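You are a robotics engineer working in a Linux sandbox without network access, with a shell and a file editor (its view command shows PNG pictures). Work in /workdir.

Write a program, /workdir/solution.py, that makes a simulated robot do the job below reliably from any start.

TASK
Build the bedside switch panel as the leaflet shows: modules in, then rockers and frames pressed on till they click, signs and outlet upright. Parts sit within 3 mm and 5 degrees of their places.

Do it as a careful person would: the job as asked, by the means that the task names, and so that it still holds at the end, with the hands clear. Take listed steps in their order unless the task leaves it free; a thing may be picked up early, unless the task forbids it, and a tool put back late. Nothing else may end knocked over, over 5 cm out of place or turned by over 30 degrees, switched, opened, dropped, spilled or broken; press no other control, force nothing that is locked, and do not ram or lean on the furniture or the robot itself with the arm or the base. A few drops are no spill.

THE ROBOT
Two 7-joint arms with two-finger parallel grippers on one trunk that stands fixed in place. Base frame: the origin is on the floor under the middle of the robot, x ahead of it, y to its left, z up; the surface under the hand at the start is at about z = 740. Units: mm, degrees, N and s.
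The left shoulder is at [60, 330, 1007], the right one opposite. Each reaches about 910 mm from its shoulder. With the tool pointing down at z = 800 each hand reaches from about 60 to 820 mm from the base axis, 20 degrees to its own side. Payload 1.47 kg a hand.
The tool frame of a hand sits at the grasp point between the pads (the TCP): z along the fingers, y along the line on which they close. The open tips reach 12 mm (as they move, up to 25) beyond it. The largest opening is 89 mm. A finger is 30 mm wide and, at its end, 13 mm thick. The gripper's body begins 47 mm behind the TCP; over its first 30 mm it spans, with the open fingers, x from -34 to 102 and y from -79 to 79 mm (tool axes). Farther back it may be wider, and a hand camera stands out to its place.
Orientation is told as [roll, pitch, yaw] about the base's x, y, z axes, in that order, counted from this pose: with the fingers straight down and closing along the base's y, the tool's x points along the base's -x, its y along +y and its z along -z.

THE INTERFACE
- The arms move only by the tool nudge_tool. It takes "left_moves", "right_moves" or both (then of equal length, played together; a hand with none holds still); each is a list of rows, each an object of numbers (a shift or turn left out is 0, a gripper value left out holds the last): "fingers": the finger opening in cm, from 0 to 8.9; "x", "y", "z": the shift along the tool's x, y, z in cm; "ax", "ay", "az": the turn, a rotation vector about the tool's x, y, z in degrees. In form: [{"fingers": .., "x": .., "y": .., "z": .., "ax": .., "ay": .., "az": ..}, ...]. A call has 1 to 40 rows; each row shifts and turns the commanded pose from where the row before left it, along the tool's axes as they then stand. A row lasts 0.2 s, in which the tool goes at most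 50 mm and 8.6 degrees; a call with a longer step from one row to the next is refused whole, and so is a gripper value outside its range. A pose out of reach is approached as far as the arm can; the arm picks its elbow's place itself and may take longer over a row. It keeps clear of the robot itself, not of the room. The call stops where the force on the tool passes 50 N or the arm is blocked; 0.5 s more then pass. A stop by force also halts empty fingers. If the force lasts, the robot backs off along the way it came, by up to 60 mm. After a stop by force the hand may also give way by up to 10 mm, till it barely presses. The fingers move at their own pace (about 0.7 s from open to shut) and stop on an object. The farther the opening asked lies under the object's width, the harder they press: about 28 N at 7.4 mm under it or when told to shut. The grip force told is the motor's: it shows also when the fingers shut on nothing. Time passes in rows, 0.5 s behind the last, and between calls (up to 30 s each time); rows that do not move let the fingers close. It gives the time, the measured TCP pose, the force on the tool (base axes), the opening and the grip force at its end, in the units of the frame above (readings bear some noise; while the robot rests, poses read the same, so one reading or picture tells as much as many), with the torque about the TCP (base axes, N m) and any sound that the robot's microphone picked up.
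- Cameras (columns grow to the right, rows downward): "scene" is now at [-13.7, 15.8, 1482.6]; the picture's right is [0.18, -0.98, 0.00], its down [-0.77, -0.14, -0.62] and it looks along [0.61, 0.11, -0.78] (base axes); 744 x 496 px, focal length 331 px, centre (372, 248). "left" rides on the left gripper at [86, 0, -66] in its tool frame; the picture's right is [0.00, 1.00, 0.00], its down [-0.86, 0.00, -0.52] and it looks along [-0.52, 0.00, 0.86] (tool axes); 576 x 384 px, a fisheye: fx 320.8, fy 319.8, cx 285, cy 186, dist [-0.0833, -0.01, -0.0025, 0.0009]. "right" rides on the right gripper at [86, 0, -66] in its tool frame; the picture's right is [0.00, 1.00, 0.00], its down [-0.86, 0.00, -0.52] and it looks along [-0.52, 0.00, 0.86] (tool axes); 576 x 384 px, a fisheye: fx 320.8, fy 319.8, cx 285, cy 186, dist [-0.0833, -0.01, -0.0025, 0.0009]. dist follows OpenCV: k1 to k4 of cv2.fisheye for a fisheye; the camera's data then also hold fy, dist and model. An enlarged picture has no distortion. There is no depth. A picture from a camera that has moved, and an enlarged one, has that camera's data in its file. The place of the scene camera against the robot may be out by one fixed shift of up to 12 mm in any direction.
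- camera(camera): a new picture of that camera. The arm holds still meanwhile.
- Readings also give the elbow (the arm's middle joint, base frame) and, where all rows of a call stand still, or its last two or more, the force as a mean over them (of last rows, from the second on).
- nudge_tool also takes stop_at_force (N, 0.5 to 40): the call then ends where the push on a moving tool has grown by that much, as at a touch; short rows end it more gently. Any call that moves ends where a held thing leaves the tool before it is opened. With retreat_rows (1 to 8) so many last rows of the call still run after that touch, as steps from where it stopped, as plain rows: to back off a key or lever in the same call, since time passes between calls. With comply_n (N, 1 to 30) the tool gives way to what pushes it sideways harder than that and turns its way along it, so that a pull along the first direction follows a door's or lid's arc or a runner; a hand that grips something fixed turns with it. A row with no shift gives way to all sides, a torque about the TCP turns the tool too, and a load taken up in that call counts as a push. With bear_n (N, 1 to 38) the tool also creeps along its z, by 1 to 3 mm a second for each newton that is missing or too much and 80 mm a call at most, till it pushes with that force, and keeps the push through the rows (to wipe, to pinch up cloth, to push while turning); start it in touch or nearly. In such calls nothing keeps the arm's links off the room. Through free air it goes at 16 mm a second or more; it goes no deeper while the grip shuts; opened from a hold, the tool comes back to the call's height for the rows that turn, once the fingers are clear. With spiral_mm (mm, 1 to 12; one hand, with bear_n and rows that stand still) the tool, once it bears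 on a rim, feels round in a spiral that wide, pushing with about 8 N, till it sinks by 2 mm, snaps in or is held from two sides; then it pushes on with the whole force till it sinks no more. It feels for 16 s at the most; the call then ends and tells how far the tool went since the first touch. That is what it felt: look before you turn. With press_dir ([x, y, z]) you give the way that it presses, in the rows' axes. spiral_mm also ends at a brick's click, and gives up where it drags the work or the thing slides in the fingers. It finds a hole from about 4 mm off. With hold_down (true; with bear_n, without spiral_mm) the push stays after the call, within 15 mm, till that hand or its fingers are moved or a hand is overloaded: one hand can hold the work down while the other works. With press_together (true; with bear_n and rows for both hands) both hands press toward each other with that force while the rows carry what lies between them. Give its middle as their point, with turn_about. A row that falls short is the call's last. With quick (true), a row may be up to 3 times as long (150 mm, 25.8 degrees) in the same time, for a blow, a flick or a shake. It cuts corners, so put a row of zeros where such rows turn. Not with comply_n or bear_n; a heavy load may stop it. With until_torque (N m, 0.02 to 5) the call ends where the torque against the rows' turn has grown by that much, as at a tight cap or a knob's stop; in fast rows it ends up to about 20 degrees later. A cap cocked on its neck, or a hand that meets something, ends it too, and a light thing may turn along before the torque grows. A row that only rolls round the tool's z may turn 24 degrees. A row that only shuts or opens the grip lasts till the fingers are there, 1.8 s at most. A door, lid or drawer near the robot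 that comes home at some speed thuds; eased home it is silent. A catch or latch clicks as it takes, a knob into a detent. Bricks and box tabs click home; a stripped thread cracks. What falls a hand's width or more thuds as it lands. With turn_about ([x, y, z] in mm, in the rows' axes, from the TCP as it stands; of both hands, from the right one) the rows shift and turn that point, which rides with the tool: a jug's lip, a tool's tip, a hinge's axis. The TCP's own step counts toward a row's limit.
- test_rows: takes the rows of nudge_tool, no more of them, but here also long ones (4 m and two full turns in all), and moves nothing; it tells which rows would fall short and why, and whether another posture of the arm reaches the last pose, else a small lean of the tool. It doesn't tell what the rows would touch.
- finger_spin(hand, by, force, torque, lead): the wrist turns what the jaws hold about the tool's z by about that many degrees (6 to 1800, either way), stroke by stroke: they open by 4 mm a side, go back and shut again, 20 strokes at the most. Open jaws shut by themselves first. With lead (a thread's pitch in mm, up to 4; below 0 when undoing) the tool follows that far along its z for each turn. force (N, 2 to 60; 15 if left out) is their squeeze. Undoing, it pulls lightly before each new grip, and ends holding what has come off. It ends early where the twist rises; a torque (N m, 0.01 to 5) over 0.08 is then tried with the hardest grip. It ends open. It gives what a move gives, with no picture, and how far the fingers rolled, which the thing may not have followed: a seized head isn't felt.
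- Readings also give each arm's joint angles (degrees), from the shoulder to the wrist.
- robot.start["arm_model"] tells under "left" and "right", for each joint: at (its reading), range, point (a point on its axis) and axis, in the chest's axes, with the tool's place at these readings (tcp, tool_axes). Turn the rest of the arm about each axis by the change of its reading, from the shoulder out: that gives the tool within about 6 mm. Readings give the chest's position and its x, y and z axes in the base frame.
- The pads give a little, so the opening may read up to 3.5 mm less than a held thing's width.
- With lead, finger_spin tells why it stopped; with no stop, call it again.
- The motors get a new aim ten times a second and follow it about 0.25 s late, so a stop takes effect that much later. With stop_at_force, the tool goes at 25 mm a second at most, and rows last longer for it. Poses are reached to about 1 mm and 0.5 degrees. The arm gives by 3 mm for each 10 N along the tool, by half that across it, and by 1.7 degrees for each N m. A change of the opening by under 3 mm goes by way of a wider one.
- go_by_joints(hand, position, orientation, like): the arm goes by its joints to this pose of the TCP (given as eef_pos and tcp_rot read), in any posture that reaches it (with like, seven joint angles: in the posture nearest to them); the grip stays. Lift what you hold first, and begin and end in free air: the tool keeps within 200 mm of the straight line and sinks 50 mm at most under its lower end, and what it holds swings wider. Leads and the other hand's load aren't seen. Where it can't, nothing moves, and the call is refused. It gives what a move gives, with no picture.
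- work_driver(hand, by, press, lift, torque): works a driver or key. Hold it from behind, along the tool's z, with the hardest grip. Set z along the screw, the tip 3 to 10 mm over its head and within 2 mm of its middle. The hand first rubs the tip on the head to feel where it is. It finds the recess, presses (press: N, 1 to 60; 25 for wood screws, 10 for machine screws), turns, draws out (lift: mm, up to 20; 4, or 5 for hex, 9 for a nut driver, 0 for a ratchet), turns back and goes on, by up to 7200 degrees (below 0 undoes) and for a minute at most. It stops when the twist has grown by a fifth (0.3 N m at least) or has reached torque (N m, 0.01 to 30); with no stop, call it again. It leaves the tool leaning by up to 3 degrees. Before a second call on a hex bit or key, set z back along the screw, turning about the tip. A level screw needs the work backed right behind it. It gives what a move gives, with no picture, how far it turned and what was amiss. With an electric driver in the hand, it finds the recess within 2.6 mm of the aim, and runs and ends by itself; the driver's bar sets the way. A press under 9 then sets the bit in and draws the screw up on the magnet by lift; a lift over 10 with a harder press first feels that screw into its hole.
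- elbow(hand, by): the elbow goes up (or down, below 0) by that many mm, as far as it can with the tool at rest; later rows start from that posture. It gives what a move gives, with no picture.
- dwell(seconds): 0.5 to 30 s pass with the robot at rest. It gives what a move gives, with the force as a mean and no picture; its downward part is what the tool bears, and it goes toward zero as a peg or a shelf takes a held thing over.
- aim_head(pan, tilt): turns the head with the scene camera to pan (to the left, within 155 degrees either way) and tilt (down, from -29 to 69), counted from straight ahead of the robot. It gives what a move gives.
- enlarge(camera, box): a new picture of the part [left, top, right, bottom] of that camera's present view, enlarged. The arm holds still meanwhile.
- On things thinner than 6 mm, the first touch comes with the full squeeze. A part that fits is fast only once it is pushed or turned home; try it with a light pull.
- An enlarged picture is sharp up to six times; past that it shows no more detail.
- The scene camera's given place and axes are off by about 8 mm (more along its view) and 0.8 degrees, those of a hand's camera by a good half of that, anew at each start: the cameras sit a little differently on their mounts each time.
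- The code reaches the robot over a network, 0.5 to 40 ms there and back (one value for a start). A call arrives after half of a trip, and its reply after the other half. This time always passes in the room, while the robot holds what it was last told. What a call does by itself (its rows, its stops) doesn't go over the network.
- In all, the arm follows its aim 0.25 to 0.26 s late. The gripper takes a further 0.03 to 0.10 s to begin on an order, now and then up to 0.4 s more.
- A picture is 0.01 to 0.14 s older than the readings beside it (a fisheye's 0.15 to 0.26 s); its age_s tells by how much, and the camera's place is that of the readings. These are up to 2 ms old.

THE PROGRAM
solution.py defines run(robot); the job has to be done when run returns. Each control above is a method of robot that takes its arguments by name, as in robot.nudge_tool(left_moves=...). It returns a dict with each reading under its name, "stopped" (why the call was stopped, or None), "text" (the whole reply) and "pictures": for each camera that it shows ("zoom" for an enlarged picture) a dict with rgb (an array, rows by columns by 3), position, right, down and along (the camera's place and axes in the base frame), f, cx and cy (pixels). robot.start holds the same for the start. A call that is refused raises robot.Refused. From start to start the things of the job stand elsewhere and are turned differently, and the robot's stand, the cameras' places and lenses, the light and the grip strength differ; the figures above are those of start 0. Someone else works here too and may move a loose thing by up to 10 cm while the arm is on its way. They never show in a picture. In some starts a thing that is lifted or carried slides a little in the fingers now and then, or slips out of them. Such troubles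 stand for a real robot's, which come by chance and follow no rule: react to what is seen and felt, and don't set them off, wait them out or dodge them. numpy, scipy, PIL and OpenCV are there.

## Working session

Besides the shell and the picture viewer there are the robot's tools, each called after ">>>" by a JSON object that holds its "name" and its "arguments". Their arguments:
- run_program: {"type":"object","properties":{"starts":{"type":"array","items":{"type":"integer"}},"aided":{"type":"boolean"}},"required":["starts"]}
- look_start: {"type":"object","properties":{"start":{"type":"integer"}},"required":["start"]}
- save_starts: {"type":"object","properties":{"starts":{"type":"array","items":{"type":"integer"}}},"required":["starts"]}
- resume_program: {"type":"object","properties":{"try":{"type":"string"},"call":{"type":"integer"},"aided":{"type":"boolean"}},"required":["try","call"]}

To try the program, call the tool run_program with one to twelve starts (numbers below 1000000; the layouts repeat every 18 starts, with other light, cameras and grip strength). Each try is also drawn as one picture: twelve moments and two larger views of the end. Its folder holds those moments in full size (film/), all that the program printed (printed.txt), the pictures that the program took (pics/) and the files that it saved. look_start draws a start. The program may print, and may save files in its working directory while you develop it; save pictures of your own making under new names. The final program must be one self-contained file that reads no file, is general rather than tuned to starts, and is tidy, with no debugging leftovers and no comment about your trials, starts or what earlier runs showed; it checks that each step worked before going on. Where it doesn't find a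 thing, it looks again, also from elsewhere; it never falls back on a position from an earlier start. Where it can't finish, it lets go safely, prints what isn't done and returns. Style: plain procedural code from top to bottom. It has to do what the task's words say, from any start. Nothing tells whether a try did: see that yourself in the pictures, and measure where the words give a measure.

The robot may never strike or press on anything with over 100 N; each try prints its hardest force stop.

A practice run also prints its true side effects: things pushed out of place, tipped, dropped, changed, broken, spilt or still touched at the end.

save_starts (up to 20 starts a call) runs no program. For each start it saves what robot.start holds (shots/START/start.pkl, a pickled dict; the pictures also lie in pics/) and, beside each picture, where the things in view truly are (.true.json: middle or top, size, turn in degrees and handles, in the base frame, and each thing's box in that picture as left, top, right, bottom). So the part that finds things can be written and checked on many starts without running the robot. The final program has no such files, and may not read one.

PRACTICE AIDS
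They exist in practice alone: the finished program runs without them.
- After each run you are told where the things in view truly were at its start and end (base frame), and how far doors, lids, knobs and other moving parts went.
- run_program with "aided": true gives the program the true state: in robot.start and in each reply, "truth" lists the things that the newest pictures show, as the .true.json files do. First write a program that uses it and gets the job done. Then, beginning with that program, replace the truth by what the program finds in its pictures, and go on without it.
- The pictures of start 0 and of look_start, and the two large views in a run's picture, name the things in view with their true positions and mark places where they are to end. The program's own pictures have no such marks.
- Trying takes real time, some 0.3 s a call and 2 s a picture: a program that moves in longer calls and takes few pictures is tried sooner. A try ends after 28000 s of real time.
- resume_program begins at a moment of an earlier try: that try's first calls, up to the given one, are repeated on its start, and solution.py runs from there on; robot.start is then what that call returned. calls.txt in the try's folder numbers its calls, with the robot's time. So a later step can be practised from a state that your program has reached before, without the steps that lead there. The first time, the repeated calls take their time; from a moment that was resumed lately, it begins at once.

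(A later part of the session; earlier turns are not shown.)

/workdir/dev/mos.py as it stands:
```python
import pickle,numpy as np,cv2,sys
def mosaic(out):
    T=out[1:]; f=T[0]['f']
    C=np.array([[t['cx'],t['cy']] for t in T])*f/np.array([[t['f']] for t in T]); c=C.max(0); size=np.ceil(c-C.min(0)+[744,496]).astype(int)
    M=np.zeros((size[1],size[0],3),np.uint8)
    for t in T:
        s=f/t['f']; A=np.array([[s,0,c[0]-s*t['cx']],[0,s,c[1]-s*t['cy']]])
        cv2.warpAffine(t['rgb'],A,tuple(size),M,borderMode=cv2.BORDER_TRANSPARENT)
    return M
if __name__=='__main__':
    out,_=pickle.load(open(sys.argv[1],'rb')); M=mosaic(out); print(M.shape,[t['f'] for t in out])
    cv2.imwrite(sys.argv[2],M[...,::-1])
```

View /workdir/pics/a.png

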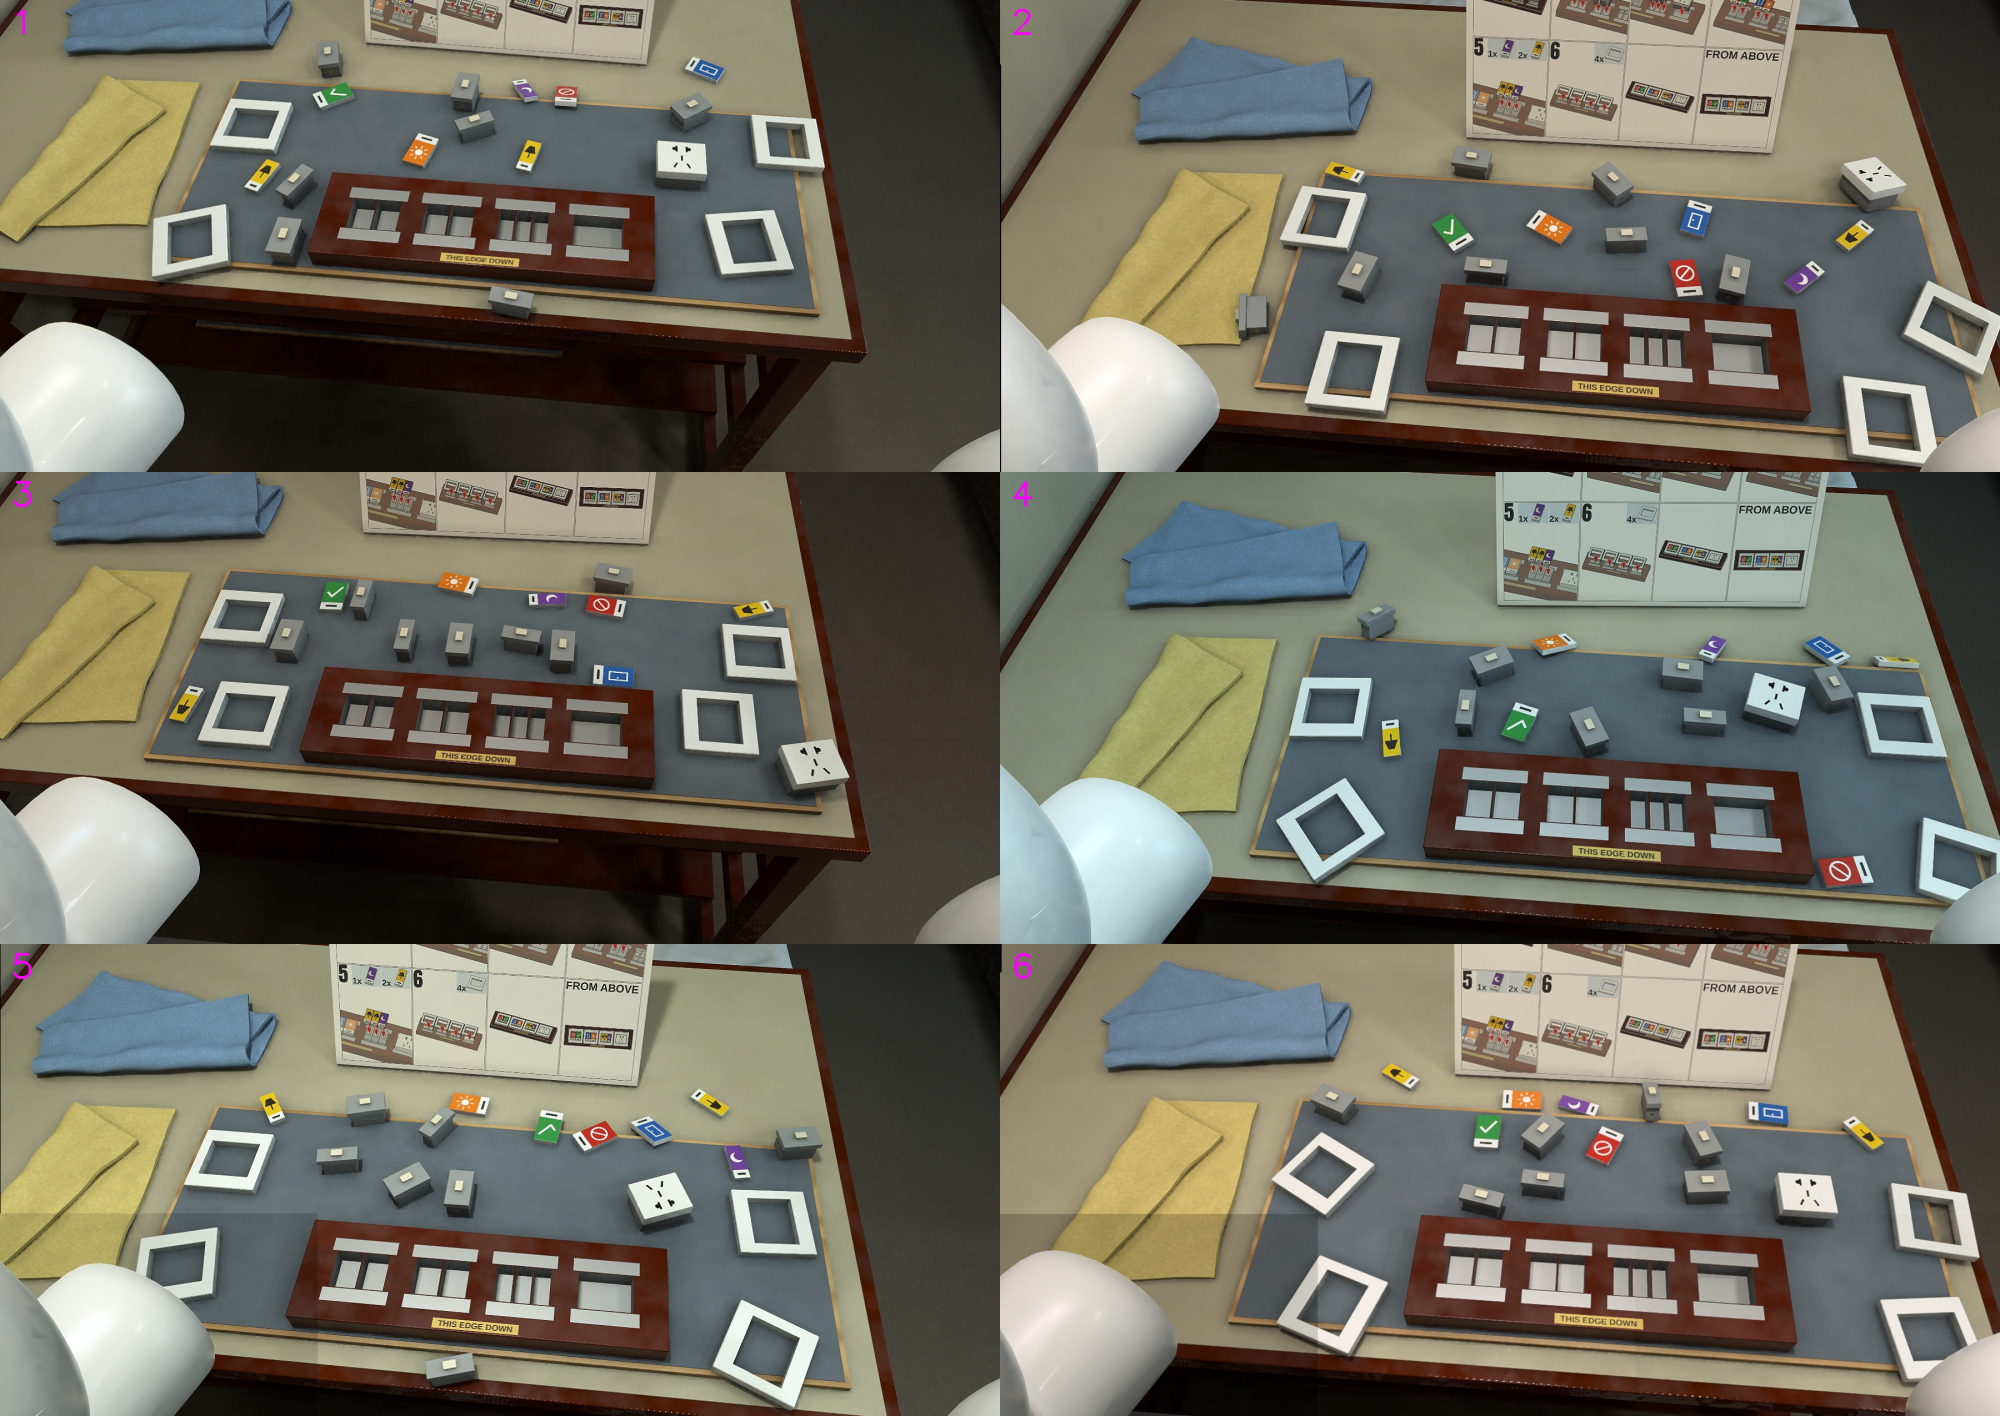

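View /workdir/pics/b.png

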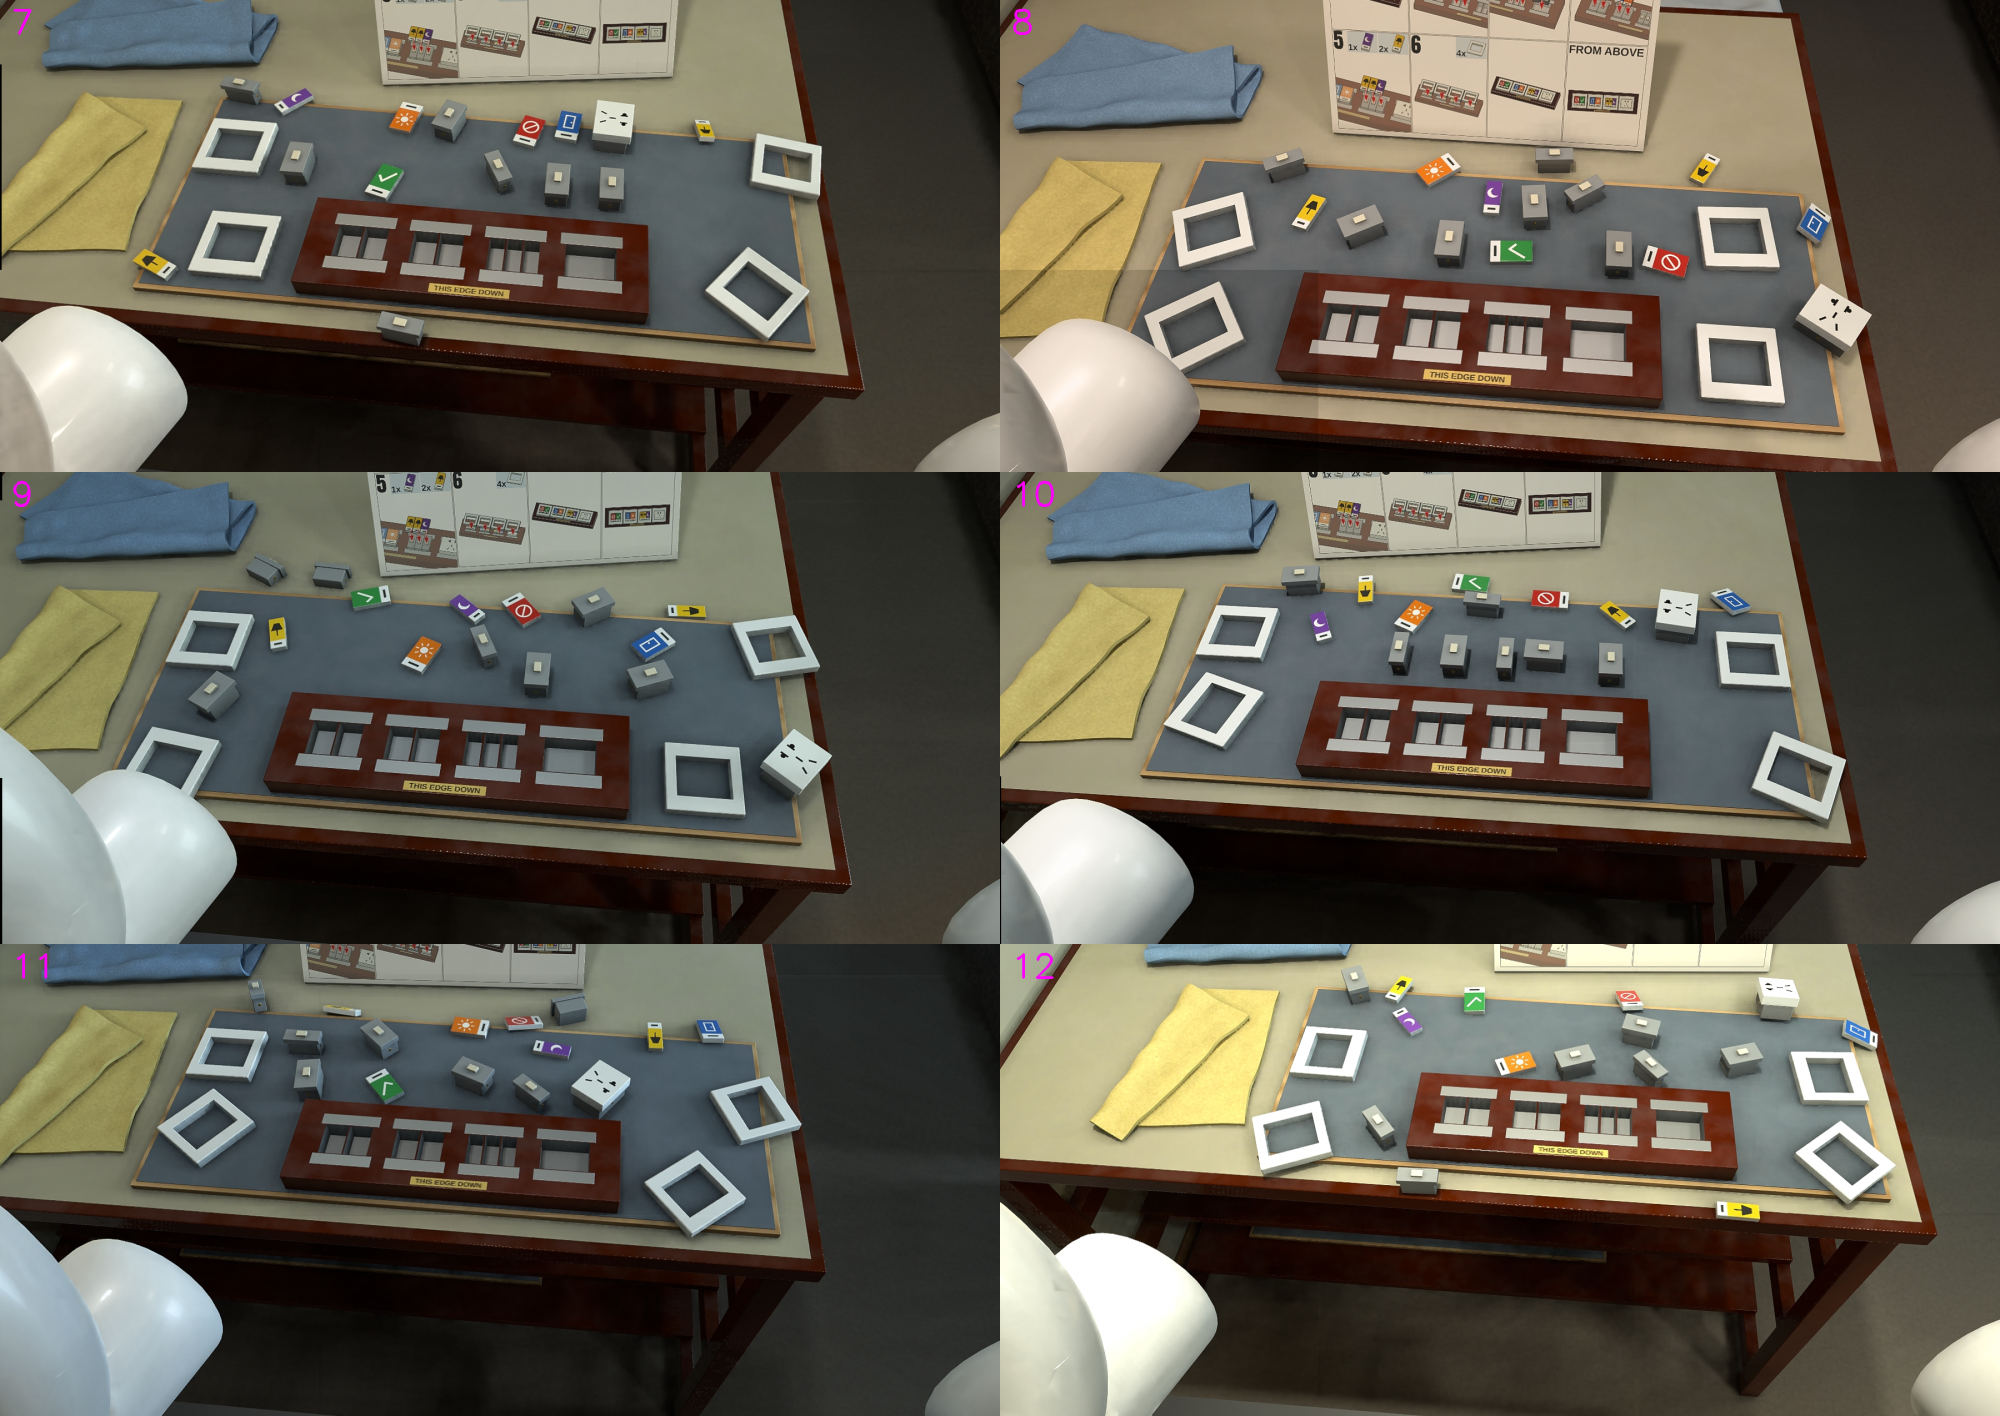

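View /workdir/pics/c.png

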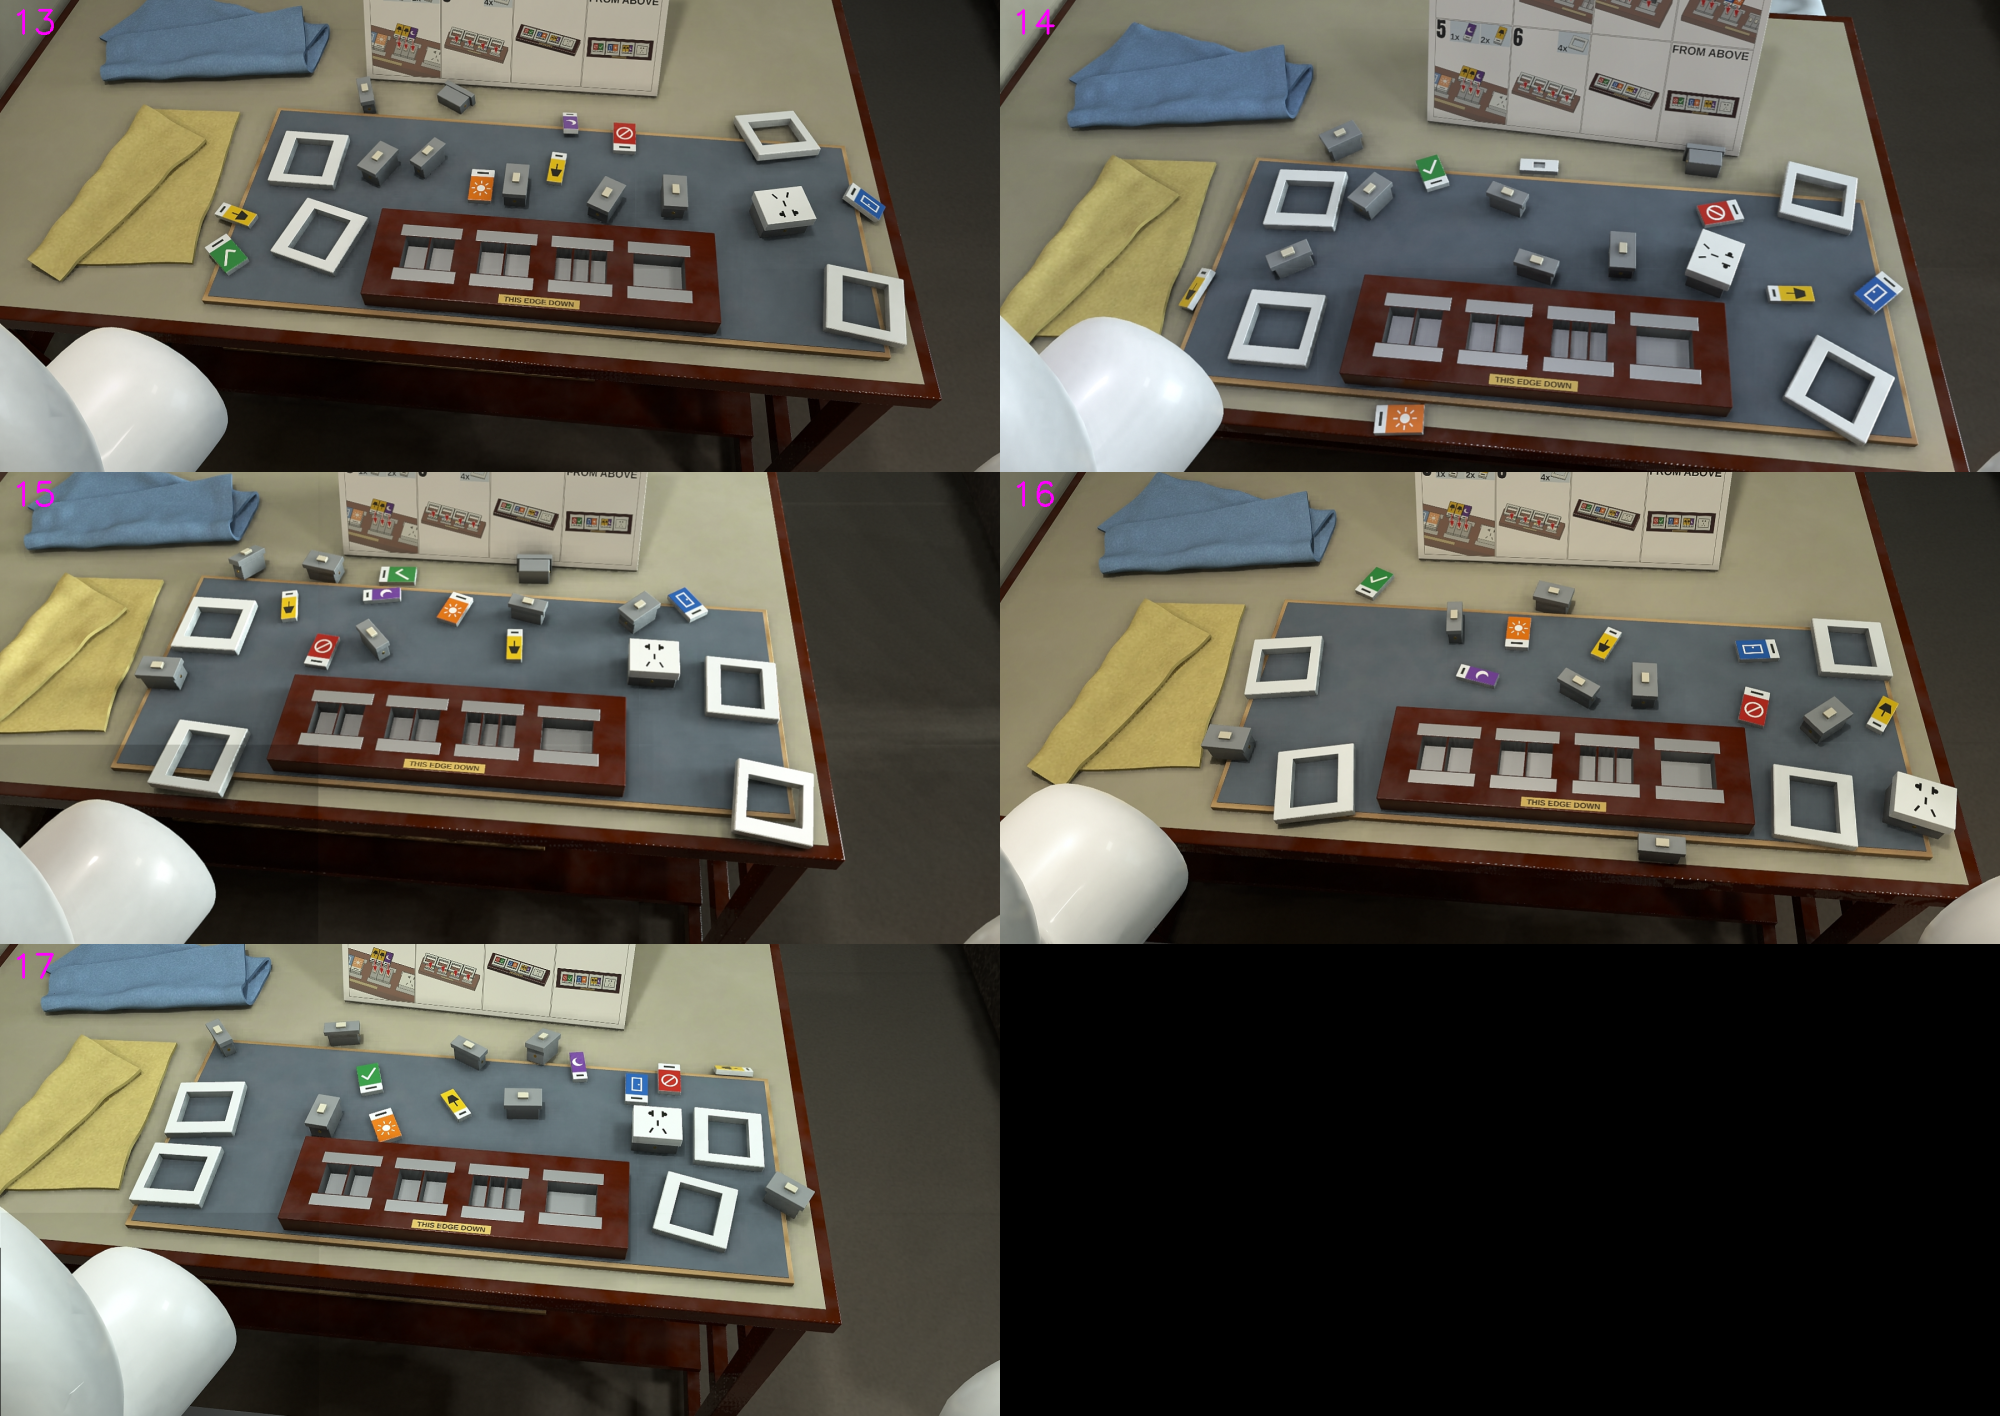

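```bash
cd /workdir; python3 - <<'E'
import pickle,numpy as np,cv2,json
L=pickle.load(open('runs/008_start0/log.pkl','rb'));M=pickle.load(open('runs/009_start0/log.pkl','rb'))
print([(z['tag'],round(z['f'])) for z in L]);print([(z['tag'],round(z['f'])) for z in M])
pick=[z for z in L if z['tag']=='wsm'][:1]+[z for z in L if z['tag']=='cf'][:1]+[z for z in L if z['tag']=='wr'][:1]+[z for z in L if z['tag']=='panel'][:1]+M[:4]
ims=[cv2.resize(z['rgb'],(480,480),interpolation=cv2.INTER_AREA) for z in pick]
cv2.imwrite('pics/m.png',np.vstack([np.hstack(ims[:4]),np.hstack(ims[4:8])])[...,::-1])
t=json.load(open('shots/0/pics/000_scene.true.json'));print(json.dumps(t)[:2500])
s=pickle.load(open('shots/0/start.pkl','rb'));print(s['arm_model']['right'])
E
```

```text
[('scene', 331), ('panel', 457), ('panel', 460), ('panel', 573), ('panel', 545), ('panel', 416), ('panel', 456), ('panel', 455), ('panel', 456), ('panel', 455), ('panel', 455), ('wsm', 1360), ('wsm', 1366), ('wsm', 1363), ('nsm', 1366), ('nsm', 1366), ('nsm', 1366), ('om', 1014), ('om', 1015), ('om', 1014), ('nr', 1366), ('nr', 1366), ('nr', 1364), ('wr', 1364), ('wr', 1364), ('wr', 1364), ('cf', 632), ('cf', 631), ('cf', 630)]
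[('held_wsm', 501), ('put_wsm', 804), ('held_nsm', 501), ('put_nsm', 833), ('held_om', 508), ('put_om', 830), ('held_wr', 481), ('put_wr', 820), ('held_nr', 480), ('put_nr', 834), ('cf', 602), ('done', 554)]
{"time_s": 0.0, "things": [{"name": "wide switch module", "centre": [550.0, 354.0, 767.0], "size": [30.0, 49.0, 34.0], "yaw": 79.0, "tilt": 0, "foot_top_z": [750.0, 784.0], "box": [276, 227, 294, 247]}, {"name": "wide switch module", "centre": [548.0, -15.0, 767.0], "size": [30.0, 49.0, 34.0], "yaw": -90.0, "tilt": 0, "foot_top_z": [750.0, 784.0], "box": [408, 244, 420, 264]}, {"name": "wide switch module", "centre": [685.0, 423.0, 763.0], "size": [30.0, 49.0, 34.0], "yaw": 149.0, "tilt": 19, "foot_top_z": [738.0, 787.0], "box": [270, 197, 287, 212]}, {"name": "wide switch module", "centre": [706.0, 84.0, 755.0], "size": [30.0, 49.0, 34.0], "yaw": -178.0, "tilt": 87, "foot_top_z": [739.0, 770.0], "box": [378, 207, 394, 221]}, {"name": "narrow switch module", "centre": [706.0, 346.0, 749.0], "size": [19.0, 49.0, 34.0], "yaw": 37.0, "tilt": 87, "foot_top_z": [739.0, 760.0], "box": [296, 198, 313, 212]}, {"name": "narrow switch module", "centre": [530.0, 120.0, 767.0], "size": [19.0, 49.0, 34.0], "yaw": -90.0, "tilt": 0, "foot_top_z": [750.0, 784.0], "box": [359, 243, 369, 263]}, {"name": "narrow switch module", "centre": [445.0, 557.0, 752.0], "size": [19.0, 49.0, 34.0], "yaw": 100.0, "tilt": 75, "foot_top_z": [739.0, 766.0]}, {"name": "outlet module", "centre": [548.0, -93.0, 768.0], "size": [60.0, 50.0, 36.0], "yaw": -90.0, "tilt": 0, "foot_top_z": [750.0, 786.0], "box": [430, 246, 454, 269]}, {"name": "wide rocker", "centre": [668.0, -156.0, 754.0], "size": [30.0, 50.0, 8.0], "yaw": -98.0, "tilt": 0, "foot_top_z": [750.0, 758.0], "box": [457, 224, 470, 240]}, {"name":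 "wide rocker", "centre": [628.0, 280.0, 754.0], "size": [30.0, 50.0, 8.0], "yaw": -90.0, "tilt": 0, "foot_top_z": [750.0, 758.0], "box": [311, 217, 325, 231]}, {"name": "wide rocker", "centre": [660.0, -102.0, 754.0], "size": [30.0, 50.0, 8.0], "yaw": -109.0, "tilt": 0, "foot_top_z": [750.0, 758.0], "box": [438, 224, 453, 240]}, {"name": "wide rocker", "centre": [642.0, 216.0, 754.0], "size": [30.0, 50.0, 8.0], "yaw": -135.0, "tilt": 0, "foot_top_z": [750.0, 758.0], "box": [330, 217, 349, 230]}, {"name": "narrow rocker", "centre": [620.0, 397.0, 754.0], "size": [20.0, 50.0, 8.0], "yaw": 164.0, "tilt": 0, "foot_top_z": [750.0, 758.0], "box": [272, 216, 289, 227]}, {"name": "narrow rocker", "centre": [618.0, 144.0, 754.0], "size": [20.0, 50.0, 8.0], "yaw": -124.0, "tilt": 0, "foot_top_z": [750.0, 758.0], "box": [354, 225, 370, 239]}, {"name": "narrow rocker", "centre": [543.0, 72.0, 754.0], "s
{'at': [26.17, -4.64, 4.2, 110.19, 0.35, 74.44, -149.72], 'range': [[-175.0, 175.0], [-116.0, 118.0], [-175.0, 175.0], [-3.0, 181.0], [-175.0, 175.0], [-95.0, 178.0], [-175.0, 175.0]], 'point': [[60.0, -330.0, 0.0], [60.0, -330.0, 0.0], [38.7, -340.5, 292.0], [83.9, -314.0, 296.3], [386.6, -136.8, 279.1], [386.6, -136.8, 279.1], [452.2, -98.5, 182.1]], 'axis': [[0.0, 0.0, 1.0], [-0.441, 0.8975, 0.0], [-0.0726, -0.0357, 0.9967], [-0.5054, 0.8629, -0.0059], [0.8321, 0.4855, -0.2682], [-0.504, 0.8637, -0.0001], [0.0001, 0.0, -1.0]], 'slides': [False, False, False, False, False, False, False], 'tcp': [452.2, -98.5, 32.3], 'tool_axes': [[-1.0, 0.0002, -0.0001], [0.0002, 1.0, 0.0], [0.0001, 0.0, -1.0]]}
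```

View /workdir/pics/m.png

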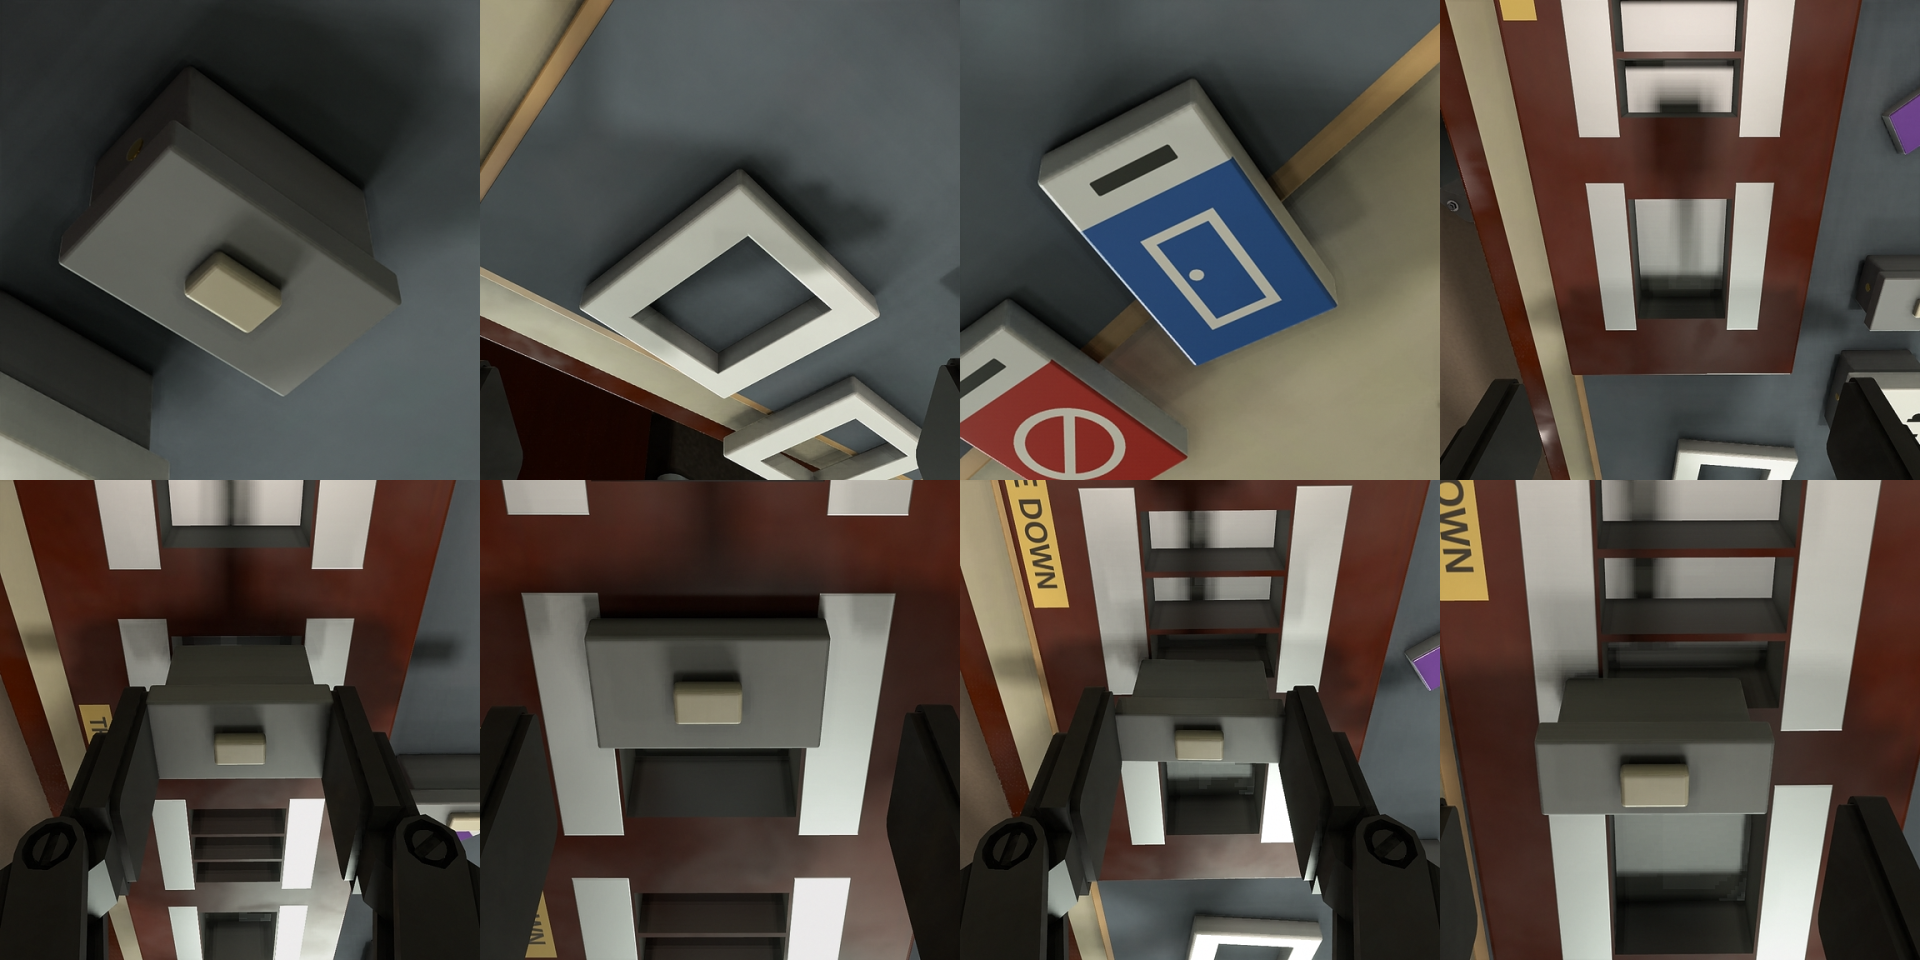

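```bash
cd /workdir; cat > dev/leaf.py <<'E'
import pickle,numpy as np,cv2,sys,glob
sys.path.insert(0,'dev')
from mos import mosaic
ims=[]
for s in range(18):
    out,_=pickle.load(open(glob.glob(f'runs/01[23]_start{s}/scene.pkl')[0],'rb')); M=mosaic(out)
    a=np.log(M[:700].astype(np.float32)+20)
    if s==0: tpl=M[420:510,1020:1160].copy(); 
    best=max(((cv2.minMaxLoc(cv2.matchTemplate(M[:750],cv2.resize(tpl,None,fx=k,fy=k),cv2.TM_CCOEFF_NORMED))[1::2]) for k in (.85,.92,1,1.08)),key=lambda r:r[0])
    x,y=best[1]; ims.append(cv2.resize(M[y:y+90,x-10:x+160],None,fx=2,fy=2,interpolation=cv2.INTER_CUBIC))
cv2.imwrite('pics/m.png',np.vstack([np.hstack(ims[i:i+6]) for i in (0,6,12)])[...,::-1])
E
python3 dev/leaf.py
```

```text
(no output)
```

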